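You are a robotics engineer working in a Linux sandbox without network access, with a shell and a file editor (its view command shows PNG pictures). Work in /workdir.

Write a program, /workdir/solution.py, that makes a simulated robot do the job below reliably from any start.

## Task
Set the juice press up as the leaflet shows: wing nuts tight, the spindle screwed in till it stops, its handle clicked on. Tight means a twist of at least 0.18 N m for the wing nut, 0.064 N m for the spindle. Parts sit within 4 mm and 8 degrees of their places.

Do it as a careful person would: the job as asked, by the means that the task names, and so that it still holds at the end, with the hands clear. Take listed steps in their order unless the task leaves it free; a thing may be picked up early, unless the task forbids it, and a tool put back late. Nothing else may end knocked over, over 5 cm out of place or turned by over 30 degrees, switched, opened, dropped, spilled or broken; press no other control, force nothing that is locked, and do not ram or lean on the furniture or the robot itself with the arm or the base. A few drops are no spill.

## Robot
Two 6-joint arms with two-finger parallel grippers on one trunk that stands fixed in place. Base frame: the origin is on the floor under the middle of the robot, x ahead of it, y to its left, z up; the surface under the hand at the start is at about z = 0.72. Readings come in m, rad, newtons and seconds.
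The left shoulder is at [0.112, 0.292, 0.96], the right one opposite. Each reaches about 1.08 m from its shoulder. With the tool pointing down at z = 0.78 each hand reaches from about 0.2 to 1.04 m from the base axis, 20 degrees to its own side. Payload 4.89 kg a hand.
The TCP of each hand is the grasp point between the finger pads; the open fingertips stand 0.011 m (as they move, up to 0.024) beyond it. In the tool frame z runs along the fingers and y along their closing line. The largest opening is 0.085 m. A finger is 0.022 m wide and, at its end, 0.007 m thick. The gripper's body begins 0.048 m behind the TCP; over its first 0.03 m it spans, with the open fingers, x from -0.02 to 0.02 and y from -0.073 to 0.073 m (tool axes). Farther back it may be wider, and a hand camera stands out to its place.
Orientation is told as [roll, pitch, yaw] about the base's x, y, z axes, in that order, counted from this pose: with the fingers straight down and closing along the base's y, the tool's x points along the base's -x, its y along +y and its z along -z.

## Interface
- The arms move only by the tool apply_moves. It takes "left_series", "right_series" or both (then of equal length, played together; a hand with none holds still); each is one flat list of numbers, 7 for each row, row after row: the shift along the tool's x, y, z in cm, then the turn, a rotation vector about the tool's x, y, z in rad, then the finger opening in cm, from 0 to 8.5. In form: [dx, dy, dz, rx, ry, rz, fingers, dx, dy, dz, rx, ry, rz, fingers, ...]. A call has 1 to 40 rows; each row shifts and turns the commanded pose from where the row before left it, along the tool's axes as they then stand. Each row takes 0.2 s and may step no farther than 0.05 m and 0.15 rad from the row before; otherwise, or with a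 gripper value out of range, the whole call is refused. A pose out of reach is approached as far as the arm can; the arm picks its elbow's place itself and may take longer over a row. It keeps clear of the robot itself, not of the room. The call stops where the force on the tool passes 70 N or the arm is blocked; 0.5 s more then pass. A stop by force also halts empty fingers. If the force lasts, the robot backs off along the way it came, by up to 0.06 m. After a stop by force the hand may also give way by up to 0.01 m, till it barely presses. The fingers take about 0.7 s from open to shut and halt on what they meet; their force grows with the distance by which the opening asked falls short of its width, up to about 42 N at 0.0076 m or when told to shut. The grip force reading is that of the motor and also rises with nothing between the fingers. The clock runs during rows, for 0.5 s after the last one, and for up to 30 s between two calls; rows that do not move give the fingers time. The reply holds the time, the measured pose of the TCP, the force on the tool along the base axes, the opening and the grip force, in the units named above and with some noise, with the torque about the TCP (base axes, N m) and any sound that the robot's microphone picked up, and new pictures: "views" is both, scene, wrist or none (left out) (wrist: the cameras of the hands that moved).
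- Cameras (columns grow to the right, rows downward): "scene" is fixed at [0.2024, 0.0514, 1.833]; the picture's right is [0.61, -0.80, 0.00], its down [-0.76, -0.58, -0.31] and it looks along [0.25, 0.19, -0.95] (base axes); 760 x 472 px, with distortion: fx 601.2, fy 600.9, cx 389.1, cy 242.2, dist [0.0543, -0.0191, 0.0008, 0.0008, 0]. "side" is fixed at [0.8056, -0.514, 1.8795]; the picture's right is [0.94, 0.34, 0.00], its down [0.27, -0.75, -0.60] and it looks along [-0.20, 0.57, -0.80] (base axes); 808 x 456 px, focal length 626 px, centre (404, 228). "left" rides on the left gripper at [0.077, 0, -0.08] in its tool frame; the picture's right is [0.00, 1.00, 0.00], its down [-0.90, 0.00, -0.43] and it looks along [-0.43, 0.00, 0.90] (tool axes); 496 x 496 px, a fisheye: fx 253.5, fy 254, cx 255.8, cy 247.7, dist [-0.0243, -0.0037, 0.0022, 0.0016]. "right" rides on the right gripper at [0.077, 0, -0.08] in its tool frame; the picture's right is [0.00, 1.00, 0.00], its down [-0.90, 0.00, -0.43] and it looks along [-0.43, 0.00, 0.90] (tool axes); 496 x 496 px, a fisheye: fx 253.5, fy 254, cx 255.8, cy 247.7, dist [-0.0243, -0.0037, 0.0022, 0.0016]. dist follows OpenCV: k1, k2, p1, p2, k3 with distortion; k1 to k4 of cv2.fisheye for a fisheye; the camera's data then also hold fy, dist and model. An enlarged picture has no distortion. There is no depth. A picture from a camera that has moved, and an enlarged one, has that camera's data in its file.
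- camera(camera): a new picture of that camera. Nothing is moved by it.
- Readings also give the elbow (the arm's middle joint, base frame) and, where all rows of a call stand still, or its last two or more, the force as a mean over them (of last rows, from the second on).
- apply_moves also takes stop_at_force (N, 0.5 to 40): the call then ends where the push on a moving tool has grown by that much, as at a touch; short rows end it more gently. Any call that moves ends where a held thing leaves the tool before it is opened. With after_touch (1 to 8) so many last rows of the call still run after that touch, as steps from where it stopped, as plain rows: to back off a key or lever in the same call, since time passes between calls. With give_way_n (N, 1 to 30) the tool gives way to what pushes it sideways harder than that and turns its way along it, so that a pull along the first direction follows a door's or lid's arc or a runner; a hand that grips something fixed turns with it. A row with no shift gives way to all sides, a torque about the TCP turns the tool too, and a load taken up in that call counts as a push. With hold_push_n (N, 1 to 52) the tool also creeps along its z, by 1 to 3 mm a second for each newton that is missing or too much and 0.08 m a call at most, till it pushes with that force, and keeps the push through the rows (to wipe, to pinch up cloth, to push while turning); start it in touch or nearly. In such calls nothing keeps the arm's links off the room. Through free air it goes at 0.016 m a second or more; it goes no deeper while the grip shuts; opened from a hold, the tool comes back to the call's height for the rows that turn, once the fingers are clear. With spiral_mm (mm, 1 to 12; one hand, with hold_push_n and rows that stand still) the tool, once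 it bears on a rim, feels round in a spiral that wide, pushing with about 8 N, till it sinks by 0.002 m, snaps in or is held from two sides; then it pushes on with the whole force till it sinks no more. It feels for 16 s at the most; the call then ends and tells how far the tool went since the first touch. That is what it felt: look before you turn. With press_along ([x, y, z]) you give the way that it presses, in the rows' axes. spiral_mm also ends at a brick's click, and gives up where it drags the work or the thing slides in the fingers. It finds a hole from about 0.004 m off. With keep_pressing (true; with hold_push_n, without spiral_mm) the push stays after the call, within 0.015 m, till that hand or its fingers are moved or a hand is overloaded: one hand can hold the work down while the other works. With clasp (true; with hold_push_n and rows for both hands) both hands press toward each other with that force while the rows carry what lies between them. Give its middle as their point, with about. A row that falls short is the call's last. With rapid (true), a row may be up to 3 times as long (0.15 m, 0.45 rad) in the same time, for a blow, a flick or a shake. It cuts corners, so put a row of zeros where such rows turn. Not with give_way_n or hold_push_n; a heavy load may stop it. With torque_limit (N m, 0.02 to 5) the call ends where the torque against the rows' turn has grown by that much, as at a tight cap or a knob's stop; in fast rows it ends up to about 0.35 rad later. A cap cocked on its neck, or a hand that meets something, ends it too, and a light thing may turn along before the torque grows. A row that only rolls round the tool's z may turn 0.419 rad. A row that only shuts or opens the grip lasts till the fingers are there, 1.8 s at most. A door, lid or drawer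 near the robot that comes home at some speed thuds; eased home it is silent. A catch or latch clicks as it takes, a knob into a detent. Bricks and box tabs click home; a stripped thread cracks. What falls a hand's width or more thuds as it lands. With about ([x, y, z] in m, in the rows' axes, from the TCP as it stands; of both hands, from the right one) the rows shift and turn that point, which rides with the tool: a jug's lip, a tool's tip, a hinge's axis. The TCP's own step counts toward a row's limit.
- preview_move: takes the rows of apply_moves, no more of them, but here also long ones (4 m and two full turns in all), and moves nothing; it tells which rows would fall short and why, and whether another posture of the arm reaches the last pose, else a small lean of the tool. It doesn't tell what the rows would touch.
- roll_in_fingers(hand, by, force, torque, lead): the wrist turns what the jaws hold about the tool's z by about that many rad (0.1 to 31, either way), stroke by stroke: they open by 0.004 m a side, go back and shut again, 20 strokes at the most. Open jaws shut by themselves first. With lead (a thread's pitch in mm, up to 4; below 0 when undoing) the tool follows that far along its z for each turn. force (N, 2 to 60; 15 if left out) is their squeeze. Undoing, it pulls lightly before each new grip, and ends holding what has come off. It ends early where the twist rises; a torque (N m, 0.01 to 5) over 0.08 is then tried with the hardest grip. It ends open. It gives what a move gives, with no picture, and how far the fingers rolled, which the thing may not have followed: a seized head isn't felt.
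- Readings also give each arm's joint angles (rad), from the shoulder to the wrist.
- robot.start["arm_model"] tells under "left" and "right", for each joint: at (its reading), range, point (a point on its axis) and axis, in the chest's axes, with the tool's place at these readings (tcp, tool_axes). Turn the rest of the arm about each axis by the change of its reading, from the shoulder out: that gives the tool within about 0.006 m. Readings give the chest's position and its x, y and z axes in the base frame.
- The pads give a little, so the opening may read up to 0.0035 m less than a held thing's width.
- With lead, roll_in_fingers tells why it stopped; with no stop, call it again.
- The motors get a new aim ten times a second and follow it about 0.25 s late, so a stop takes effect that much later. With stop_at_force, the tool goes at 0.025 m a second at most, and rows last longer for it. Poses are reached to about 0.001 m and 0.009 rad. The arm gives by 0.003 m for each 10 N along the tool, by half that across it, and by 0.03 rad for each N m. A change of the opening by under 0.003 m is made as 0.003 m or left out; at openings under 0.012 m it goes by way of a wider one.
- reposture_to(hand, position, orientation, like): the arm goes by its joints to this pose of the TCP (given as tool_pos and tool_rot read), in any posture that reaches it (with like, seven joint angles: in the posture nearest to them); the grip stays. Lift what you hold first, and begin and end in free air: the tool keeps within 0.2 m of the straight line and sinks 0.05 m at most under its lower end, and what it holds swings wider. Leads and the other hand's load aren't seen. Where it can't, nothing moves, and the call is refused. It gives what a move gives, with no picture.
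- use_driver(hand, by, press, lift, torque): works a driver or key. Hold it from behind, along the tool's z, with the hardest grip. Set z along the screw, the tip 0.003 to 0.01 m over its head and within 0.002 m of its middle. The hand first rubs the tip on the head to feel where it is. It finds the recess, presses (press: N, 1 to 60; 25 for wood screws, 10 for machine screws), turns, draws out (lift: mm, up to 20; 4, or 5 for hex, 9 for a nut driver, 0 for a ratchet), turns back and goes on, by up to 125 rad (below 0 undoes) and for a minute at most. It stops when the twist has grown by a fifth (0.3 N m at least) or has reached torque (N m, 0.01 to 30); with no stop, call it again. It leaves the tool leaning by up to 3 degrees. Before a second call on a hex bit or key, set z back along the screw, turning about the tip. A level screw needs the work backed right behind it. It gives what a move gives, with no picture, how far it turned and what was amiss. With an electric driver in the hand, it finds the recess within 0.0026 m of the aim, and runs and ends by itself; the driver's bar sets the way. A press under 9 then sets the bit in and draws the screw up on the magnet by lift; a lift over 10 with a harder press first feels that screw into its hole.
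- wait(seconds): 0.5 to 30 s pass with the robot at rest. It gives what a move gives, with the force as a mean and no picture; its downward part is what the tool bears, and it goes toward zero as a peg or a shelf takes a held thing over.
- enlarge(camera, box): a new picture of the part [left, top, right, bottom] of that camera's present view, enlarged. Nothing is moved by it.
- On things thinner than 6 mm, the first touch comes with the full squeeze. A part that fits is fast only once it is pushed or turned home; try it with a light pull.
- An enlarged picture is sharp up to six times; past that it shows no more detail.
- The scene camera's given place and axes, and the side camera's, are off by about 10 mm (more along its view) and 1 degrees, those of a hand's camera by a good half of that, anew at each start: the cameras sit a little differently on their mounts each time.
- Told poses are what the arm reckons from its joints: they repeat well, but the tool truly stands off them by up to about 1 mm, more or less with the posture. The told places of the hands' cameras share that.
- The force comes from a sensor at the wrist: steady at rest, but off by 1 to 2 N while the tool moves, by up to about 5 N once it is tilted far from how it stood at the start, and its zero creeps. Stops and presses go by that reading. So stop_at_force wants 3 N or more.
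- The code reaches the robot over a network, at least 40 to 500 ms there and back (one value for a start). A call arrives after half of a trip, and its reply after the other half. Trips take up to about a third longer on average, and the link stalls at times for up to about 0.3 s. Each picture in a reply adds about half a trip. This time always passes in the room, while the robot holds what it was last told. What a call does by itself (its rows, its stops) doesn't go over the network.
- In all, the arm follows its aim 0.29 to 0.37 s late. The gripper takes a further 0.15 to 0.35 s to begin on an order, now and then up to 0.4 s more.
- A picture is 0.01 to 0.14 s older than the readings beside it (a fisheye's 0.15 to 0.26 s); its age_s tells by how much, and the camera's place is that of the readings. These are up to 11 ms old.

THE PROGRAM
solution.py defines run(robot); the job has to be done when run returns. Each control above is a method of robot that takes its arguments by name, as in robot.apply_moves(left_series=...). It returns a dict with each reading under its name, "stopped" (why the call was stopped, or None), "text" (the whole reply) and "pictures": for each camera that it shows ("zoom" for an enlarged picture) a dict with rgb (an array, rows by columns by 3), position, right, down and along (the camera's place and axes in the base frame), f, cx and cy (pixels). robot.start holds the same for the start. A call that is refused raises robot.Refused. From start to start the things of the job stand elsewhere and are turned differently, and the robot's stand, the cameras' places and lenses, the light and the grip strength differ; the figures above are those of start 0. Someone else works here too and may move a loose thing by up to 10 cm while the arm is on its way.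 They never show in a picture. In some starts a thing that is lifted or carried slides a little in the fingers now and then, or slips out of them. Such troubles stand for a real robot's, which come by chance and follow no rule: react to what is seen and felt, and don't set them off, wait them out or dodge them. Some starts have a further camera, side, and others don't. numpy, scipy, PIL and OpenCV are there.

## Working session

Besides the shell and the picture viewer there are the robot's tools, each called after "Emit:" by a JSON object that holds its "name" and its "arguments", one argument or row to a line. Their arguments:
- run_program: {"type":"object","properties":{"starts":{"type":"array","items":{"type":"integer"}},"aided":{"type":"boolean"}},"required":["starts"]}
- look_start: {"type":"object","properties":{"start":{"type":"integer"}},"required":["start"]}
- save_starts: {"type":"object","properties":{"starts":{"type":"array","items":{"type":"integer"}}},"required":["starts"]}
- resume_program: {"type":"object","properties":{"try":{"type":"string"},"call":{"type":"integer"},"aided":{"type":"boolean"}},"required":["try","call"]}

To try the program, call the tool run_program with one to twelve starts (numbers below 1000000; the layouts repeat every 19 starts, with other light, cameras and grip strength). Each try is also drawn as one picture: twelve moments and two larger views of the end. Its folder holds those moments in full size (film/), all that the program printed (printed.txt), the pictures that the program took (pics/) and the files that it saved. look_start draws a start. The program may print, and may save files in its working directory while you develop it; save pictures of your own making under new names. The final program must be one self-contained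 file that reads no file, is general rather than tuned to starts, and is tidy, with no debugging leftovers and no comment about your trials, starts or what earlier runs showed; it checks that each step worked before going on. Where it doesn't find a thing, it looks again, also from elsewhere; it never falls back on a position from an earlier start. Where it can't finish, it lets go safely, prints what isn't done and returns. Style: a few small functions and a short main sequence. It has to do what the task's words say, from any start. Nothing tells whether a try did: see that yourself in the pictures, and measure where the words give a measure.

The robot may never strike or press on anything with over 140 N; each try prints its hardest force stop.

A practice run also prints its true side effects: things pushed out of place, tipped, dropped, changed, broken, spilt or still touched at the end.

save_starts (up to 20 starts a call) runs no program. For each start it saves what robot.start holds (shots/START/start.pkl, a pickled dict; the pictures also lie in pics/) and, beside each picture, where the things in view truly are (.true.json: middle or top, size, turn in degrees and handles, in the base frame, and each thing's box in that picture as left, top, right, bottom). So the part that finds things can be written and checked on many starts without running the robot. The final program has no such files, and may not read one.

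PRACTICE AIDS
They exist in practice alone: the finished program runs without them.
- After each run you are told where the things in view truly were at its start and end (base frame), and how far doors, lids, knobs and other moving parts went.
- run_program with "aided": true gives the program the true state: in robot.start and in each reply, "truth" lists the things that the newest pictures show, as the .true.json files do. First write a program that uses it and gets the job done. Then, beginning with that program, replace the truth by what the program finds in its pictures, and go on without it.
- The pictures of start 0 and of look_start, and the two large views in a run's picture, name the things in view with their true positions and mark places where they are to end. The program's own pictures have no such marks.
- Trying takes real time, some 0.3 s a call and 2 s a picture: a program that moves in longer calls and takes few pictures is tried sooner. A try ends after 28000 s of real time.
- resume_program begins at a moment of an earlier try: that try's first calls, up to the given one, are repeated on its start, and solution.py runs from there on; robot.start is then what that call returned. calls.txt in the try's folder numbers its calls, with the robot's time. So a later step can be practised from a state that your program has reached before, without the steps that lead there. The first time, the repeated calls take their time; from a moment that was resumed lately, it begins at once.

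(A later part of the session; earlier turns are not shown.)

```bash
cd /workdir; ls; ls src dev; wc -l src/*
```

```text
all_truth.txt
dev
pics
runs
shots
solution.py
src
start0
dev:
ba0.py
base.py
best_019.py
build.py
close0.pkl
close1.pkl
close10.pkl
close11.pkl
close12.pkl
close13.pkl
close2.pkl
close3.pkl
close4.pkl
close5.pkl
close6.pkl
close8.pkl
closeups.py
dims.py
evalclose.py
evalfind.py
evalplan.py
exp1.py
exp2.py
exp3.py
exp4.py
exp5.py
exp6.py
exp7.py
exp8.py
exp9.py
found0.pkl
found1.pkl
found10.pkl
found11.pkl
found12.pkl
found13.pkl
found2.pkl
found3.pkl
found4.pkl
found5.pkl
found6.pkl
found8.pkl
full.py
hooks.py
lens9.pkl
meas0.py
meas1.py
meas2.py
meas3.py
mont.py
n.sh
replay.py
resume.py
room.py
room2.py
sub.py
sum.sh
tri.py
view.py
why.py

src:
00_head.py
10_geom.py
20_models.py
30_view.py
40_find.py
50_hand.py
60_cell.py
70_survey.py
80_grips.py
85_handle.py
87_fasten.py
90_steps.py
   24 src/00_head.py
  171 src/10_geom.py
  112 src/20_models.py
  158 src/30_view.py
   90 src/40_find.py
  143 src/50_hand.py
  124 src/60_cell.py
  199 src/70_survey.py
  127 src/80_grips.py
  148 src/85_handle.py
   97 src/87_fasten.py
  127 src/90_steps.py
 1520 total
```

```bash
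cd /workdir; cat src/00_head.py src/10_geom.py src/20_models.py src/30_view.py
```

```text
"""Sets the juice press up as its leaflet shows.

Every part is a small model of convex solids. The hand cameras are calibrated on the
press frame; parts are found by colour and placed by fitting their edges; grips are chosen
by checking the hand and arm against all that is known to stand around.
"""
import collections
import functools
import itertools

import cv2
import numpy as np
from scipy.spatial import ConvexHull
from scipy.spatial.transform import Rotation

MM = 0.001
FAR = 15 * MM
X, Y, Z = np.eye(3)


class Trouble(Exception):
    """A step did not work out."""


# ---------------------------------------------------------------- poses and solids

def pose(at=(0, 0, 0), turn=(0, 0, 0)):
    """4x4 pose from a place and a rotation vector."""
    T = np.eye(4)
    T[:3, :3] = cv2.Rodrigues(np.array(turn, float))[0]
    T[:3, 3] = at
    return T


def spin(axis, degrees):
    return pose(turn=axis * np.radians(degrees))


def inv(T):
    return np.linalg.inv(T)


def put(T, points):
    return points @ T[:3, :3].T + T[:3, 3]


def unit(v):
    return v / (np.linalg.norm(v, axis=-1, keepdims=True) + 1e-12)


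def turn_of(T):
    return Rotation.from_matrix(T[:3, :3]).as_rotvec()


def apart(A, B):
    """Distance and angle between two poses."""
    return np.linalg.norm(A[:3, 3] - B[:3, 3]), np.linalg.norm(turn_of(inv(A) @ B))


def lean(T):
    """Angle of a pose's z from the vertical, in degrees."""
    return np.degrees(np.arccos(np.clip(T[2, 2], -1, 1)))


def level(T):
    """The pose stood upright, by the least turn."""
    return pose(T[:3, 3], unit(np.cross(T[:3, 2], Z)) * np.radians(lean(T))) @ pose(turn=turn_of(T))


def lathe(*rings, at=(0, 0, 0), axis=Z):
    """Corners of a turned body from (radius, height) pairs, in mm."""
    n = 48 if max(r for r, _ in rings) > 18 else 24
    a = np.arange(n) * 2 * np.pi / n
    rim = np.c_[np.cos(a), np.sin(a)] / np.cos(np.pi / n) ** 0.7
    points = np.vstack([np.c_[r * rim, np.full(n, z)] for r, z in rings])
    return np.roll(points, np.argmax(axis) + 1, axis=1) + at


def block(xs, ys, zs, T=np.eye(4)):
    """Corners of a box from its spans, in mm."""
    return put(T, np.array(list(itertools.product(xs, ys, zs)), float))


class Solid:
    """A convex body, perhaps with bores along z, as bounding planes and edge samples."""

    def __init__(self, corners, colour=None, bores=(), drawn=True):
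        self.corners, self.colour = corners * MM, colour
        self.half = np.ptp(self.corners, axis=0) / 2
        self.middle = self.corners.min(0) + self.half
        self.radius = np.linalg.norm(self.corners - self.middle, axis=1).max()
        self.planes, self.edges = self.outline(self.corners, drawn)
        self.bores, self.bore_corners = [], [bore * MM for bore in bores]
        for bore in self.bore_corners:
            planes, edges = self.outline(bore)
            self.bores.append(planes[abs(planes[:, 2]) < 0.9])
            edges = edges[edges[:, 12] > 0]
            edges[:, 6:12] = np.tile(Z, 2) * np.sign(edges[:, 8:9] + edges[:, 11:12])
            self.edges = np.vstack([self.edges, edges])

    @staticmethod
    def outline(corners, drawn=True):
        """Planes, and rows of (point, tangent, two face normals, is a crease, length)."""
        hull, rows = ConvexHull(corners), []
        for i, j in ((i, j) for i, js in enumerate(hull.neighbors) for j in js if j > i and drawn):
            m, n = hull.equations[[i, j], :3]
            if m @ n < 0.9999:
                a, b = corners[np.intersect1d(hull.simplices[i], hull.simplices[j])]
                length = np.linalg.norm(b - a)
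                count = int(np.clip(np.ceil(np.sqrt(length / MM) * 1.5 - 2), 1, 20))
                rows += [np.r_[a + (b - a) * (k + 0.5) / count, unit(b - a), m, n, m @ n < 0.85,
                               length / count] for k in range(count)]
        return np.unique(hull.equations.round(7), axis=0), np.reshape(rows, (-1, 14))

    def hides(self, points, eye):
        """Which points this body hides from the eye."""
        def span(planes):
            height = planes[:, :3] @ eye + planes[:, 3]
            slope = (points - eye) @ planes[:, :3].T
            t = -height / np.where(abs(slope) < 1e-12, 1e-12, slope)
            return (np.where(slope < 0, t, 0).max(1).clip(0),
                    np.where(slope >= 0, t, 1).min(1).clip(None, 1))
        enter, leave = span(self.planes)
        hidden = (leave - enter) * np.linalg.norm(points - eye, axis=1) > 0.6 * MM
        for bore in self.bores:
            first, last = span(bore)
            hidden &= (first > enter + 0.002) | (last < leave - 0.002)
        return hidden

    def distance(self, points):
        """Distance of points from the body; negative inside."""
        d = (points @ self.planes[:, :3].T + self.planes[:, 3]).max(1)
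        for bore in self.bores:
            d = np.maximum(d, -(points @ bore[:, :3].T + bore[:, 3]).max(1))
        return d


class Model:
    """A rigid thing made of solids.

    colour is the one to search it by, fold its symmetry about its z (0 if round), and rests are
    the turns in which it may lie.
    """

    def __init__(self, name, *solids, colour=None, fold=0, rests=()):
        self.name, self.solids, self.colour, self.fold = name, solids, colour, fold
        self.rests = [np.eye(4), *rests]
        self.edges = np.vstack([s.edges for s in solids])
        self.owner = np.concatenate([np.full(len(s.edges), i) for i, s in enumerate(solids)])
        self.corners = np.vstack([s.corners for s in solids])
        self.middle = Z * (self.corners[:, 2].min() + self.corners[:, 2].max()) / 2
        self.radius = np.linalg.norm(self.corners - self.middle, axis=1).max()
        skin = np.vstack([self.corners, self.edges[:, :3]])
        self.skin = skin[np.unique(np.round(skin / (4 * MM)), axis=0, return_index=True)[1]]

    def hides(self, T, points, eye):
        back = inv(T)
        points, eye = put(back, points), put(back, eye)
        way, hidden = unit(points - eye), np.zeros(len(points), bool)
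        for s in self.solids:
            off = s.middle - eye
            near = ~hidden & (off @ off - (way @ off) ** 2 < s.radius ** 2)
            if near.any():
                hidden[near] = s.hides(points[near], eye)
        return hidden

    def distance(self, T, points):
        points = put(inv(T), points)
        return np.min([s.distance(points) for s in self.solids], axis=0)

    def gaps(self, T, points):
        """For each solid, its distance from the nearest of the points, up to FAR."""
        points = put(inv(T), points)
        near = [points[(abs(points - s.middle) < s.half + FAR).all(1)] for s in self.solids]
        return [min(s.distance(p).min(), FAR) if len(p) else FAR for s, p in zip(self.solids, near)]

    def seen_edges(self, T, eye, others=()):
        """Indices of the edge samples that show from the eye, and which of them are outline."""
        sight = put(inv(T), eye) - self.edges[:, :3]
        a, b = ((sight * self.edges[:, k:k + 3]).sum(1) > 0 for k in (6, 9))
        shown = np.flatnonzero((a != b) | (self.edges[:, 12] > 0) & a & b)
        for model, at in [(self, T), *others]:
            shown = shown[~model.hides(at, put(T, self.edges[shown, :3]), eye)]
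        return shown, (a != b)[shown]


def gaps(model, T, things):
    """Distances, up to FAR, between a model and each solid of the things."""
    skin, middle, found = put(T, model.skin), put(T, model.middle), [FAR]
    for other, at in things:
        if np.linalg.norm(put(at, other.middle) - middle) < other.radius + model.radius + FAR:
            found += [*other.gaps(at, skin), min(model.gaps(T, put(at, other.skin)))]
    return np.array(found)


# ---------------------------------------------------------------- the kit and the bench (mm, z up)

def hole(radius, low, high, x=0, y=0):
    return lathe((radius, low), (radius, high), at=(x, y, 0))


def wing(side):
    outline = [(6.8, 3.5), (13.8, 5.2), (18.8, 14.1), (16.9, 20.9), (11.2, 20.9), (6.8, 12)]
    return Solid(np.array([(side * x, y, z) for x, z in outline for y in (-1.7, 1.7)]), 'brass')


def easel(ys):
    return Solid(np.array([(x, y, z) for x, z in [(156, 0), (307, 270), (380, 270), (380, 0)] for y in ys]))


ON_SIDE = spin(X, 90)
POST_Y, POST_TOP, STUD_TOP, BASE_TOP, PEDESTAL_TOP, RING_X = 78.1, 196, 230, 12, 62, -91.4
FRAME = Model(
    'press frame',
    Solid(block((-119, 65), (-99, 99), (0, BASE_TOP)), 'green'),
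    Solid(lathe((47.3, 12), (47.3, 56.5)), 'green'),
    Solid(lathe((63, 56.5), (63, PEDESTAL_TOP)), 'green'),
    Solid(lathe((26, 12), (26, 16), at=(RING_X, 0, 0)), 'green', [hole(22.2, 12, 16, RING_X)]),
    *[Solid(lathe((4.6, 12), (4.6, 14), at=(x, y, 0))) for x in (-106.5, 52.2) for y in (-85.2, 85.2)],
    *[Solid(lathe((2, 62), (2, 70.8), at=(-59.3, y, 0))) for y in (-8.5, 8.5)],
    *[Solid(block((55.1, 62.1), (-6, 6), (62, 70.6), spin(Z, a)), 'green') for a in (45, 135, 225, 315)],
    *[Solid(lathe(*rings, at=(0, y, 0)), colour) for y in (-POST_Y, POST_Y) for colour, *rings in (
        ('green', (13.1, 12), (13.1, 27.3)), (None, (7.9, 27.3), (7.9, POST_TOP)),
        (None, (3.85, POST_TOP), (3.85, STUD_TOP - 1.3), (3.2, STUD_TOP - 0.3)))],
    colour='green', fold=1)
# The frame is bolted down, so the bench, its walls, the leaflets and the other kit are given from it.
BENCH = Model(
    'bench',
    Solid(block((-430, 400), (-1200, 400), (-50, 0))),
    Solid(block((-1500, 500), (378, 600), (-700, 900))),
    Solid(block((378, 600), (-1500, 600), (-700, 900))),
    easel((-224, 204)), easel((-935, -505)),
    Solid(block((-158, 155), (-590, -371), (0, 13))),
    Solid(block((-153, 135), (-590, -381), (0, 70))),
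    Solid(block((-200, 155), (-1100, -600), (0, 260))))
SOCKET, SOCKET_DEPTH = np.array([-32.8, -64.8, 8]) * MM, 33 * MM
BOARD = Model(
    'parts board',
    Solid(block((-152.4, 152.4), (-99.8, 99.8), (0, 8)), 'wood'),
    Solid(block((-126.6, -118.8), (-29, 84), (8, 17)), 'wood'),
    *[Solid(block((97.3, 148), (y - 5, y + 5), (8, 18)), 'wood') for y in (-50, 50)],
    Solid(lathe((13, 8), (13, 40.5), at=(-32.8, -64.8, 0)), 'wood', [hole(7.6, 8, 40.5, -32.8, -64.8)]),
    colour='wood', fold=1)
BEAKER = Model(
    'beaker', Solid(lathe((19.5, 0), (22, 4), (22, 41), (20.8, 42)), 'orange', [hole(19, 3, 42)]),
    Solid(lathe((19.4, 0), (19.4, 3)), 'orange', drawn=False), colour='orange', rests=[ON_SIDE])
SPOUT = Model('spout', Solid(lathe((5.2, -81.5), (5.2, -54), at=(0, 0, 8.8), axis=X)))
PAN = Model(
    'pan',
    Solid(lathe((54.6, 0), (54.6, 21.5)), None, [hole(50.6, 3, 21.5)]),
    Solid(lathe((54.7, 21.5), (54.7, 23.9)), 'blue', [hole(50.6, 21.5, 23.9)]),
    Solid(lathe((50.6, 0), (50.6, 3)), drawn=False),
    Solid(lathe((7.7, 3), (7.7, 7.5), (6.4, 9))), *SPOUT.solids, colour='blue', fold=1)
DISC = Model('drain disc', Solid(lathe((30, 0), (30, 10.2)), 'black', [hole(10.2, 0, 10.2)]), colour='black')
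BASKET = Model(
    'basket',
    Solid(lathe((43.8, 0), (43.8, 73.5)), None, [hole(41, 0, 73.5)], drawn=False),
    Solid(lathe((43.9, 0), (43.9, 0.3))), Solid(lathe((40.9, 0), (40.9, 58.7)), 'red', drawn=False), colour='red')
PLATE = Model('pressing plate', Solid(lathe((40, 0), (40, 8)), 'wood'),
              Solid(lathe((12.1, 8), (12.1, 30.3), (11, 31.5)), 'wood'), colour='wood')
BEAM = Model(
    'cross beam',
    Solid(block((-92.2, 92.2), (-14, 14), (0, 16)), 'green', [hole(4.7, 0, 16, x) for x in (-POST_Y, POST_Y)]),
    Solid(lathe((13, 16), (13, 26.2)), 'brass', [hole(8, 16, 26.2)]), colour='green', fold=2)
WASHER = Model('washer', Solid(lathe((12.05, 0), (12.05, 3.2)), 'grey', [hole(4.5, 0, 3.2)]), colour='grey')
NUT = Model('wing nut', Solid(lathe((8.4, 0), (8.4, 12)), 'brass', [hole(4.6, 0, 12)]), wing(1), wing(-1),
            colour='brass', fold=2, rests=[ON_SIDE])
SPINDLE = Model(
    'spindle',
    Solid(lathe((3, 0), (5.9, 3), (5.9, 86))),
    Solid(lathe((14, 86), (14, 99.6)), 'black'),
    Solid(lathe((5, 99.6), (5, 112.5), (4, 113.5))), colour='black')
HANDLE = Model(
    'handle',
    Solid(lathe((13, 0), (13, 16.2), (11.1, 18.4)), 'red'),
    Solid(lathe((4.75, -42), (4.75, 42), at=(0, 0, 10), axis=X), 'red'),
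    *[Solid(lathe((4.75, s * 40.2), (7.7, s * 43.2), (7.7, s * 49.2), (4.5, s * 52.2), at=(0, 0, 10), axis=X), 'red')
      for s in (-1, 1)], colour='red', fold=2)


def fingertip(gap):
    """How far the fingertips stand beyond the TCP at an opening (both in mm)."""
    return np.interp(gap, [0, 20, 40, 60, 72, 85], [23.7, 23.9, 22.3, 18.5, 15.2, 10.7])


@functools.cache
def jaws(gap):
    """The palm, the fingers and their links at an opening (mm), in the tool frame."""
    tip, y = fingertip(gap), gap / 2
    links = [(13, y, tip - 38), (13, y + 15, tip - 38), (14, y + 33, tip - 46), (20, y, tip - 56),
             (20, 64 + y / 4, -73 - y / 2), (20, 0, -95), (20, 45, -103)]
    finger = [block((-11, 11), (y, y + 7.5), (tip - 38, tip)), block((-9, 9), (y, y + 14), (tip - 38, tip - 7)),
              np.array([(side * a, b, c) for a, b, c in links for side in (-1, 1)])]
    return Model('jaws', *[Solid(f * [1, side, 1]) for f in finger for side in (-1, 1)], PALM)


PALM = Solid(np.vstack([block((-20, 20), (-22, 22), (-103, -48)), block((-36, 36), (-22, 22), (-103, -62))]))
HAND_BODY = [Solid(lathe((39, -200), (39, -100))), Solid(block((35, 100), (-16, 16), (-128, -82))),
             Solid(block((-58, -30), (-20, 20), (-130, -84)))]


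@functools.cache
def gripper(gap):
    """The whole hand with its camera."""
    return Model('hand', *jaws(gap).solids, *HAND_BODY)


# ---------------------------------------------------------------- pictures and fitting

# hue range (degrees), least saturation, most saturation, most brightness against the table's
COLOURS = {'red': (-22, 10, 0.48, 1, 9), 'orange': (9, 30, 0.68, 1, 9), 'brass': (30, 62, 0.70, 1, 9),
           'wood': (20, 46, 0.36, 0.70, 9), 'green': (95, 180, 0.22, 1, 9), 'blue': (200, 260, 0.28, 1, 9),
           'black': (-180, 360, 0, 0.45, 0.55), 'grey': (-180, 360, 0, 0.25, 9)}


class Lens:
    """What is learnt about one camera: its error on the mount and the table's colour in it."""

    def __init__(self, picture):
        self.error = np.eye(4)
        rgb = picture['rgb'].reshape(-1, 3).astype(np.float32) + 1
        grey = rgb[(rgb.min(1) > 50) & (rgb.min(1) > 0.7 * rgb.max(1))]
        self.table = np.median(grey, axis=0)


class View:
    """One picture and the place it was taken from."""

    def __init__(self, picture, lens, cover=()):
        self.data, self.rgb, self.lens, self.cover = picture, picture['rgb'], lens, list(cover)
        self.told = pose(picture['position'], Rotation.from_matrix(
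            np.array([picture['right'], picture['down'], picture['along']]).T).as_rotvec())
        self.size, self.maps = self.rgb.shape[1::-1], {}

    @property
    def eye(self):
        return put(self.told, self.lens.error[:3, 3])

    def project(self, points):
        """Pixel positions of points in the base frame."""
        d, (x, y, z) = self.data, put(inv(self.told @ self.lens.error), points).T
        k, r = d.get('dist', np.zeros(5)), np.hypot(x, y) + 1e-12
        if d.get('model') == 'fisheye':
            t = np.arctan2(r, z)
            gain = t * np.polyval([k[3], k[2], k[1], k[0], 1], t * t) / r
        else:
            z = np.maximum(z, 0.01)
            gain = np.polyval([k[4], k[1], k[0], 1], np.minimum(r / z, 1) ** 2) / z
        return np.stack([x * gain * d['f'] + d['cx'], y * gain * d.get('fy', d['f']) + d['cy']], -1) - 0.5

    def shows(self, pixels, margin=2):
        return np.all((pixels > margin) & (pixels < np.subtract(self.size, margin + 1)), axis=-1)

    def colour(self, name):
        """Map from 0 to 1 of where the picture has this colour."""
        if name not in self.maps:
            rgb = cv2.GaussianBlur(self.rgb.astype(np.float32), (0, 0), 0.8) / self.lens.table
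            hue, sat, value = cv2.split(cv2.cvtColor(rgb, cv2.COLOR_RGB2HSV))
            low, high, pale, deep, bright = COLOURS[name]
            hue = (hue - (low + high) / 2 + 180) % 360 - 180
            slack = np.minimum.reduce([((high - low) / 2 - abs(hue)) / 6, (bright - value) / 0.2,
                                       (sat - pale) / 0.1 + (pale == 0), (deep - sat) / 0.1 + (deep == 1)])
            self.maps[name] = np.clip(slack + 0.5, 0, 1)
        return self.maps[name]

    def tones(self, octave):
        """The picture with even noise in light and dark, blurred for a search step of 2**octave."""
        if octave not in self.maps:
            tones = np.sqrt(self.rgb.astype(np.float32) / self.lens.table + 0.02)
            tones = 1.8 * tones - 0.8 * tones.mean(2, keepdims=True)
            self.maps[octave] = cv2.GaussianBlur(tones, (0, 0), 0.7 * 2 ** octave)
        return self.maps[octave]


def sample(image, pixels):
    return cv2.remap(image, pixels.astype(np.float32), None, cv2.INTER_LINEAR,
                     borderMode=cv2.BORDER_REPLICATE)


class Trace:
    """A model's visible edge samples in one view, and the picture's edges across each of them."""

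    def __init__(self, model, T, view, reach, others):
        index, outline = model.seen_edges(T, view.eye, [*others, *view.cover])
        pixels = view.project(put(T, model.edges[index, :3]))
        keep = view.shows(pixels, 4)
        self.view, self.edges, self.pixels = view, model.edges[index[keep]], pixels[keep]
        if not keep.any():
            return
        points, outline, owner = put(T, self.edges[:, :3]), outline[keep], model.owner[index[keep]]
        along = view.project(points + self.edges[:, 3:6] @ T[:3, :3].T * MM) - self.pixels
        scale = view.data['f'] / np.linalg.norm(points - view.eye, axis=1).mean()
        self.weight = np.sqrt(np.linalg.norm(along, axis=1) * self.edges[:, 13] / MM).clip(0, 5)
        self.weight *= np.where(outline, 1, 0.6)
        along = unit(along)
        across = along[:, ::-1] * [1, -1]
        out = view.project(points + (self.edges[:, 6:9] + self.edges[:, 9:12]) @ T[:3, :3].T * MM)
        self.across = across * np.where(((out - self.pixels) * across).sum(1) < 0, -1, 1)[:, None]
        self.spread = max(reach * scale, 0.9)
        octave = int(np.clip(np.round(np.log2(self.spread / 4)), 0, 3))
        steps = np.arange(-14, 15) * 2.0 ** octave
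        line = self.pixels[:, None] + self.across[:, None] * steps[:, None]
        left, mid, right = (sample(view.tones(octave), line + along[:, None] * s * 1.5 * 2 ** octave)
                            for s in (-1, 0, 1))
        rise = np.linalg.norm(np.gradient(left + mid + right, axis=1), axis=2) / 3
        rise = np.maximum(rise - np.linalg.norm(right - left, axis=2) / 3, 0)
        before, here, after = rise[:, :-2], rise[:, 1:-1], rise[:, 2:]
        shift = np.clip((after - before) / (2 * (2 * here - before - after) + 1e-9), -0.5, 0.5)
        self.offsets = steps[1:-1] + shift * 2 ** octave
        self.strength = ((here >= before) & (here > after)) * here ** 2 / (here ** 2 + 0.03 ** 2)
        for i, solid in enumerate(model.solids):
            rows = outline & (owner == i)
            if solid.colour in COLOURS and rows.any():
                inside = sample(view.colour(solid.colour), line[rows, 1:-1] - self.across[rows, None] * 2.5 * 2 ** octave)
                self.strength[rows] *= 0.25 + 0.75 * inside

    def shifts(self, T):
        return ((self.view.project(put(T, self.edges[:, :3])) - self.pixels) * self.across).sum(1)

    def match(self, T):
        """For each sample: how far the best edge lies from it, and how well that edge supports it."""
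        gaps = self.offsets - self.shifts(T)[:, None]
        support = self.strength * np.exp(-0.5 * (gaps / self.spread) ** 2)
        best = np.arange(len(gaps)), support.argmax(1)
        return gaps[best], support[best]


def nudge(model, T, step):
    """T shifted and turned, along the base axes, about the model's middle."""
    middle = put(T, model.middle)
    return pose(middle + step[:3], step[3:]) @ pose(-middle) @ T


def fit(model, T, views, freedom, reaches, others=(), lens=None):
    """Moves a model onto its edges in the views; returns the pose and a score from 0 to 1.

    freedom is how far the pose may be off (3 shifts, 3 turns) and reaches are the search widths,
    coarse to fine. If a lens is given, its mounting error is solved for as well.
    """
    spread = np.r_[freedom, [8 * MM] * 3 + [0.015] * 3 if lens else []] + 1e-7
    state, score = np.r_[np.zeros(6), np.r_[lens.error[:3, 3], turn_of(lens.error)] if lens else []], 0

    def placed(state):
        if lens:
            lens.error = pose(state[6:9], state[9:])
        return nudge(model, T, state[:6])

    for reach in reaches:
        traces = [Trace(model, placed(state), view, reach, others) for view in views]
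        traces = [t for t in traces if len(t.edges)]
        if sum(len(t.edges) for t in traces) < 12:
            return placed(state), 0
        slopes = np.array([np.concatenate([t.shifts(at) / t.spread for at in [placed(state + step)] for t in traces])
                           for step in np.eye(len(state)) * 1e-5]).T / 1e-5
        for _ in range(4):
            at = placed(state)
            gaps, support = np.hstack([np.divide(t.match(at), [[t.spread], [1]]) for t in traces])
            weight = np.concatenate([t.weight for t in traces])
            pull = slopes.T * support * weight / 4
            state = state + np.linalg.solve(pull @ slopes + np.diag(spread ** -2.0),
                                            pull @ gaps - state / spread ** 2)
        score = support @ weight / weight.sum()
    return placed(state), score
```

```bash
cd /workdir; cat src/40_find.py src/50_hand.py src/60_cell.py
```

```text
# ---------------------------------------------------------------- searching by colour

def outline_mask(size, pixels):
    mask = np.zeros(size[::-1], np.uint8)
    hull = cv2.convexHull(np.round(np.clip(pixels, -3000, 3000) * 8).astype(np.int32))
    return cv2.fillConvexPoly(mask, hull, 1, shift=3) > 0


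def free_pixels(view, things, colour):
    """1 where neither the hand nor a known thing of this colour shows in the view."""
    taken = np.zeros(view.size[::-1], np.uint8)
    solids = [(s, T) for model, T in things for s in model.solids if s.colour == colour]
    for solid, T in solids + [(s, T) for model, T in view.cover for s in model.solids]:
        corners = put(T, solid.corners)
        if ((corners - view.eye) @ view.told[:3, 2]).min() > 0.01:
            taken |= outline_mask(view.size, view.project(corners))
    return 1 - cv2.dilate(taken, np.ones((3, 3), np.uint8)).astype(np.float32)


class Grid:
    """A level square raster over the table."""

    def __init__(self, middle, half, step):
        line = np.arange(-int(half / step), int(half / step) + 1) * step
        self.xy = np.stack(np.meshgrid(middle[0] + line, middle[1] + line), -1)

    def spread(self, function, z):
        """A smooth function of points, over the raster at height z."""
        sparse = np.c_[cv2.resize(self.xy, (64, 64)).reshape(-1, 2), np.full(64 * 64, z)]
        return cv2.resize(function(sparse).reshape(64, 64, -1), self.xy.shape[:2])

    def gather(self, layers, z):
        """Weighted mean of (view, map, weight) layers, laid on the plane at height z."""
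        total, count = 0.035, 0.1
        for view, image, weight in layers:
            pixels = self.spread(view.project, z)
            weight = sample(weight, pixels) * view.shows(pixels)
            total, count = total + sample(image, pixels) * weight, count + weight
        return (total / count).astype(np.float32)


def template(model, T, step):
    """The model's colour as seen from above: +1 in all on it, -0.7 in all round it; its height."""
    half = int((model.radius + 8 * MM) / step)
    size, middle = (2 * half + 1,) * 2, put(T, model.middle)[:2]
    own, height = np.zeros(size, bool), np.zeros(size)
    for solid in sorted(model.solids, key=lambda s: put(T, s.corners)[:, 2].max()):
        mask = outline_mask(size, (put(T, solid.corners)[:, :2] - middle) / step + half)
        for bore in solid.bore_corners if abs(T[2, 2]) > 0.9 else ():
            mask &= ~outline_mask(size, (put(T, bore)[:, :2] - middle) / step + half)
        own[mask] = solid.colour == model.colour
        height[mask] = (put(T, solid.corners)[:, 2].max() * 2 + put(T, solid.middle)[2]) / 3
    band = np.ones((2 * int(np.ceil(5 * MM / step)) + 1,) * 2, np.uint8)
    ring = (cv2.dilate(own.astype(np.uint8), band) > 0) & ~own
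    return (own / own.sum() - 0.7 * ring / ring.sum()).astype(np.float32), np.median(height[own])


def resting(model, rest, floor):
    """The pose in which the model lies in this turn with its middle over the origin."""
    x, y, _ = put(rest, model.middle)
    return pose((-x, -y, floor - put(rest, model.corners)[:, 2].min())) @ rest


def candidates(model, rest, views, middle, half, floors, known=(), room=None):
    """Poses in which the model's outline from above matches its colour in the views, best first.

    room, if given, tells for points how far they are from where nothing can lie.
    """
    step = np.clip(model.radius / 18, 1.4 * MM, 4 * MM)
    grid, poses = Grid(middle, half + model.radius, step), []
    layers = [(v, v.colour(model.colour), free_pixels(v, known, model.colour)) for v in views]
    best, which = np.full(grid.xy.shape[:2], -1.0), np.zeros(grid.xy.shape[:2], int)
    sweep = 360 if abs(rest[2, 2]) < 0.99 else 360 // model.fold if model.fold and model is not PAN else 1
    for floor in floors:
        T = resting(model, rest, floor)
        image = grid.gather(layers, template(model, T, step)[1])
        for turn in range(0, sweep, 12):
            match = cv2.filter2D(image, -1, template(model, spin(Z, turn) @ T, step)[0]) - 0.5 * (floor - floors[0])
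            which[match > best], best = len(poses), np.maximum(best, match)
            poses.append(spin(Z, turn) @ T)
    if room:
        best[grid.spread(room, floors[0] + 12 * MM) < 0] = -1
    least = max(0.6 * best.max(), 0.15)
    for _ in range(4):
        i = np.unravel_index(best.argmax(), best.shape)
        if best[i] >= least:
            yield pose((*grid.xy[i], 0)) @ poses[which[i]]
        best[np.linalg.norm(grid.xy - grid.xy[i], axis=2) < min(model.radius * 1.5, 0.06)] = -1


# ---------------------------------------------------------------- the arms and their hands

DOWN = spin(Y, 180)
ARM_REACH, ARM_GIRTH, ROLL_RANGE = 0.81, 0.056, 2.95
CAMERA, SIGHT = np.array([0.077, 0, -0.08]), np.array([-0.4305, 0, 0.9026])


def gaze(yaw, slant):
    """The turn of the tool in which its camera looks toward yaw, this far off the vertical."""
    return spin(Z, yaw) @ spin(Y, 25.5 - slant) @ DOWN


def raised(T, height):
    return pose(Z * height) @ T


class Arm:
    """The build of an arm, with its elbow up and its forearm on the outer side of the tool."""

    def __init__(self, name):
        self.name, self.side = name, 1 if name == 'left' else -1
        self.base = np.array([0.06, 0.42 * self.side, 0.96])

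    def posture(self, T):
        """For a tool pose: the wrist's three joints, out to the forearm's end, and the wrist's roll."""
        wrist, (a, b, c) = T[:3, 3] - 0.242 * T[:3, 2], T[:3, 2]
        x, y, _ = wrist - self.base
        heading = np.arctan2(y, x) + self.side * np.arcsin(min(0.134 / np.hypot(x, y), 1))
        u, v = -np.sin(heading), np.cos(heading)
        out = unit(np.array([-c * v, c * u, a * v - b * u]))
        joints = wrist + np.array([0 * out, -0.1 * out, -0.1 * out + 0.127 * self.side * np.array([u, v, 0])])
        return joints, np.arctan2(out @ T[:3, 1], -out @ T[:3, 0])

    def roll(self, T):
        return self.posture(T)[1]

    def rolled(self, T, roll):
        return T @ pose(turn=Z * (roll - self.roll(T)))

    def forearm(self, T):
        """Points in the wrist's joints and along the forearm."""
        wrist, bend, end = self.posture(T)[0]
        way, length = unit(end - self.base), np.linalg.norm(end - self.base)
        along = min((0.425 ** 2 + length ** 2 - 0.392 ** 2) / (2 * length), 0.425)
        elbow = self.base + along * way + np.sqrt(0.425 ** 2 - along ** 2) * unit(Z - way[2] * way)
        corner = 1.1 * bend - 0.1 * wrist
        return np.vstack([np.linspace(wrist - 0.02 * T[:3, 2], corner, 4),
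                          np.linspace(corner, 1.16 * end - 0.16 * bend, 5), np.linspace(end, elbow, 12)])

    def overreach(self, T):
        return np.linalg.norm(self.posture(T)[0][2] - self.base) - ARM_REACH

    def reachable(self, T):
        (wrist, bend, end), roll = self.posture(T)
        return (0.22 < np.linalg.norm(end - self.base) < ARM_REACH and abs(roll) < ROLL_RANGE
                and min(wrist[0], T[0, 3]) > 0.26 and abs(unit(end - bend) @ T[:3, 2]) < 0.85)

    def within_reach(self, T):
        """The pose, drawn level toward the shoulder as far as the arm needs."""
        for _ in range(6):
            T = pose(unit((self.base - T[:3, 3]) * [1, 1, 0]) * max(self.overreach(T) + 0.02, 0)) @ T
        return T

    def leg(self, A, B, step=0.045):
        """Poses, a row apart, on the straight way from A to B that keeps the wrist's roll in range."""
        swing = np.cross(A[:3, 2], B[:3, 2])
        swing = unit(swing) * np.arctan2(np.linalg.norm(swing), A[:3, 2] @ B[:3, 2])
        first, last = self.roll(A), self.roll(B)
        count = max(int(np.ceil(max(apart(A, B)[0] / step, apart(A, B)[1] / 0.14))), 1)
        while True:
            path = [self.rolled(pose(A[:3, 3] + s * (B[:3, 3] - A[:3, 3]), swing * s) @ pose(turn=turn_of(A)),
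                                first + s * (last - first)) for s in np.linspace(0, 1, count + 1)]
            if max(apart(*pair)[1] for pair in itertools.pairwise(path)) < 0.145:
                return path[1:]
            count += 1 + count // 8


class Hand(Arm):
    """One hand: T is where it is, aim where it was sent, gap and opening are the same for its fingers (mm)."""

    def __init__(self, robot, name):
        super().__init__(name)
        self.robot, self.picture = robot, robot.start['pictures'][name]
        self.lens, self.opening = Lens(self.picture), 85
        self.note(robot.start)
        self.mount = inv(self.T) @ View(self.picture, self.lens).told

    def note(self, reply):
        self.reply, self.gap = reply, reply[f'{self.name}_finger_gap'] / MM
        self.twist = reply[f'{self.name}_ft_torque'][2]
        turn = Rotation.from_euler('xyz', reply[f'{self.name}_tool_rot']).as_rotvec()
        self.aim = self.T = pose(reply[f'{self.name}_tool_pos'], turn) @ DOWN
        return reply.get('stopped')

    def play(self, path, **options):
        """Runs through poses a row apart; tells why it was stopped, if it was."""
        path = [self.aim, *path]
        for i in range(0, len(path) - 1, 40):
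            steps = [inv(A) @ B for A, B in itertools.pairwise(path[i:i + 41])]
            rows = [float(v) for step in steps for v in (*step[:3, 3] * 100, *turn_of(step), self.opening / 10)]
            stopped = self.note(self.robot.apply_moves(**{f'{self.name}_series': rows}, **options))
            if stopped or 'spiral_mm' in options:
                return stopped
            self.aim = path[i:i + 41][-1]
            if 'hold_push_n' in options:
                self.aim = raised(self.aim, (self.T - self.aim)[2, 3])

    def move(self, *poses, step=0.045, rest=3, **options):
        """Goes straight from pose to pose, and rests for some rows."""
        path = [self.aim]
        for T in poses:
            path += self.leg(path[-1], T, step)
        stopped = self.play(path[1:] + path[-1:] * rest, **options)
        if rest and not stopped:
            self.settle()
        return stopped

    def settle(self):
        """Takes where the free hand has come to rest as its aim, so that the next move makes up for the lag."""
        self.aim = pose(self.T[:3, 3], turn_of(self.aim @ pose(turn=0.3 * turn_of(inv(self.aim) @ self.T))))

    def twirl(self, angle, step, **options):
        """Rolls the wrist by an angle, clockwise as the hand sees it."""
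        angles = np.linspace(0, angle, int(abs(angle) / step) + 2)[1:]
        return self.play([self.aim @ pose(turn=Z * a) for a in (*angles, angle, angle)], **options)

    def fingers(self, opening):
        self.opening = float(np.clip(opening, 0, 85))
        self.play([self.aim] * 2)

    def look(self, point, radius):
        """A picture of what lies within a radius round a point."""
        eye = View(self.picture, self.lens)
        eye.told = self.T @ self.mount
        half = max(int(eye.data['f'] * np.arctan2(radius, np.linalg.norm(point - eye.eye))), 36)
        if half > 135:
            picture = self.robot.camera(camera=self.name)['pictures'][self.name]
        else:
            u, v = np.clip(eye.project(point), half, np.subtract(eye.size, half)).astype(int).tolist()
            picture = self.robot.enlarge(camera=self.name, box=[u - half, v - half, u + half, v + half])['pictures']['zoom']
        return View(picture, self.lens, [(jaws(round(self.gap)), self.T)])


# ---------------------------------------------------------------- the workplace

TURNS = [spin(Z, a) @ spin(Y, tilt) @ spin(Z, yaw - a) @ DOWN for tilt in (0, 13, 26, 39, 52)
         for a in range(0, 360 if tilt else 1, 30) for yaw in range(0, 360, 30)]
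SIDESTEPS = [np.eye(4), pose(0.03 * Z), *[pose(put(spin(Z, a), reach * X + 0.005 * Z))
                                          for reach in (0.02, 0.04, 0.07) for a in range(0, 360, 45)]]


def cheapest(offers, surcharge, limit=np.inf):
    """Of (cost, item) offers, the one under a limit that is cheapest once a slow surcharge is added."""
    choice = None
    for cost, item in sorted(offers, key=lambda offer: offer[0]):
        if cost >= limit:
            break
        extra, result = surcharge(item, limit - cost)
        if cost + extra < limit:
            limit, choice = cost + extra, result
    return limit, choice


class Part:
    """A thing and its pose, if known. hold is its pose in the tool frame while it is held."""

    def __init__(self, model):
        self.model, self.T, self.hold, self.seated = model, None, None, False

    @property
    def middle(self):
        return put(self.T, self.model.middle)


class Cell:
    """All that is known to stand on the bench, and the ways of the working hand among it."""

    def __init__(self, robot):
        self.left, self.right = Hand(robot, 'left'), Hand(robot, 'right')
        self.hand, self.held = self.left, None
        self.parts = [Part(model) for model in (
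            FRAME, BOARD, BEAM, PAN, BASKET, PLATE, BEAKER, DISC, SPINDLE, HANDLE, NUT, NUT, WASHER, WASHER)]
        self.frame, self.board = self.parts[:2]

    @property
    def table(self):
        return self.frame.T[2, 3]

    def things(self, *without):
        """Models and poses of all that stands about."""
        things = [(p.model, p.T) for p in self.parts if p.T is not None and p not in (self.held, *without)]
        return things if self.frame.T is None else [(BENCH, self.frame.T), *things]

    def room(self, T, opening, *without):
        """Gaps round the open hand at a tool pose; negative if the arm cannot go there."""
        if not self.hand.reachable(T):
            return np.array([-1.0])
        things, arm = self.things(*without), self.hand.forearm(T)
        if any(model.distance(at, arm).min() < ARM_GIRTH for model, at in things
               if at[2, 3] + 2 * model.radius > arm[:, 2].min() - ARM_GIRTH):
            return np.array([-1.0])
        return gaps(gripper(round(opening)), T, things)

    def clearance(self, T, gap, load):
        """The least gap round the hand, and round its load of (part, hold) pairs, at a tool pose."""
        parts = [part for part, _ in load]
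        return min([self.room(T, gap, *parts).min(),
                    *[gaps(part.model, T @ hold, self.things(part)).min() for part, hold in load]])

    def clear(self, A, B, need, gap, load):
        return all(self.clearance(T, gap, load) >= need for T in self.hand.leg(A, B, 0.012 if need < FAR else 0.03))

    def way_out(self, T, gap, load):
        """A pose beside a tool pose, or that pose, from which the way up is clear; None if there is none."""
        need = np.clip(self.clearance(T, gap, load) - MM, -3 * MM, 1.5 * MM)
        for aside in (shift @ T for shift in SIDESTEPS):
            top = self.hand.within_reach(raised(aside, max(self.table + 0.3 - aside[2, 3], 0.05)))
            if self.clear(T, aside, need, gap, load) and self.clear(aside, top, need, gap, load):
                return aside

    def route(self, B):
        """Waypoints to a tool pose: straight if that is clear, else up, across and down."""
        hand, floor = self.hand, self.table + 0.12
        A, shape = hand.aim, (hand.gap, [(self.held, self.held.hold)] if self.held else [])
        near = min(A[2, 3], B[2, 3]) > floor or np.linalg.norm((A - B)[:2, 3]) < 0.1
        if near and self.clear(A, B, max(min(self.clearance(T, *shape) for T in (A, B)) - MM, MM), *shape):
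            return [B]
        ends = [self.way_out(T, *shape) for T in (A, B)]
        tops = max(A[2, 3], B[2, 3], floor + 0.02) + np.arange(0, 0.32, 0.03)
        for need, top in itertools.product((FAR, 4 * MM, MM), tops):
            over = [hand.within_reach(raised(T, top - T[2, 3])) for T in ends if T is not None]
            home = hand.rolled(pose((0.45, self.frame.T[1, 3] - 0.2 + 0.1 * hand.side, top)) @ DOWN, 0)
            for way in (over, [over[0], home, over[1]]) if len(over) == 2 else ():
                if all(self.clear(*pair, need, *shape) for pair in itertools.pairwise([way[0], *way])):
                    return [ends[0], *way, ends[1], B]
        raise Trouble('there is no free way for the arm')

    def travel(self, B):
        stopped = self.hand.move(*self.route(B))
        if not stopped and 3 * MM < apart(self.hand.T, B)[0] < 0.03:
            stopped = self.hand.move(B)
        if stopped or apart(self.hand.T, B)[0] > 5 * MM:
            raise Trouble(f'the arm did not arrive: {stopped}')

    def hidden(self, part, eye):
        """The share of a part that other things hide from an eye."""
        points = put(part.T, part.model.skin[part.model.skin @ part.T[2, :3] > part.model.middle @ part.T[2, :3] - 2 * MM])
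        return np.mean(np.any([model.hides(T, points, eye) for model, T in self.things(part)], axis=0))

    def view(self, point, radius, distance, wish, part=None, earlier=()):
        """Pictures a point from a free pose, turned about as wished, with a new and open view of a part."""
        def surcharge(turn, limit):
            sight = put(turn, SIGHT)
            T = pose(point - put(turn, CAMERA + distance * SIGHT)) @ turn
            cost = sum(20 * max(0.45 - np.linalg.norm(sight - unit(point - view.eye)), 0) for view in earlier)
            if part and cost < limit:
                cost += 8 * self.hidden(part, point - distance * sight)
            return cost if cost < limit and self.room(T, self.hand.gap).min() >= FAR else np.inf, T

        T = cheapest([(apart(turn, wish)[1] + 2 * np.linalg.norm(put(turn, SIGHT) - put(wish, SIGHT)), turn)
                      for turn in (wish, *TURNS) if put(turn, SIGHT)[2] < -0.6], surcharge)[1]
        if T is None:
            raise Trouble('there is no free place to look from')
        self.travel(T)
        return self.hand.look(point, radius)
```

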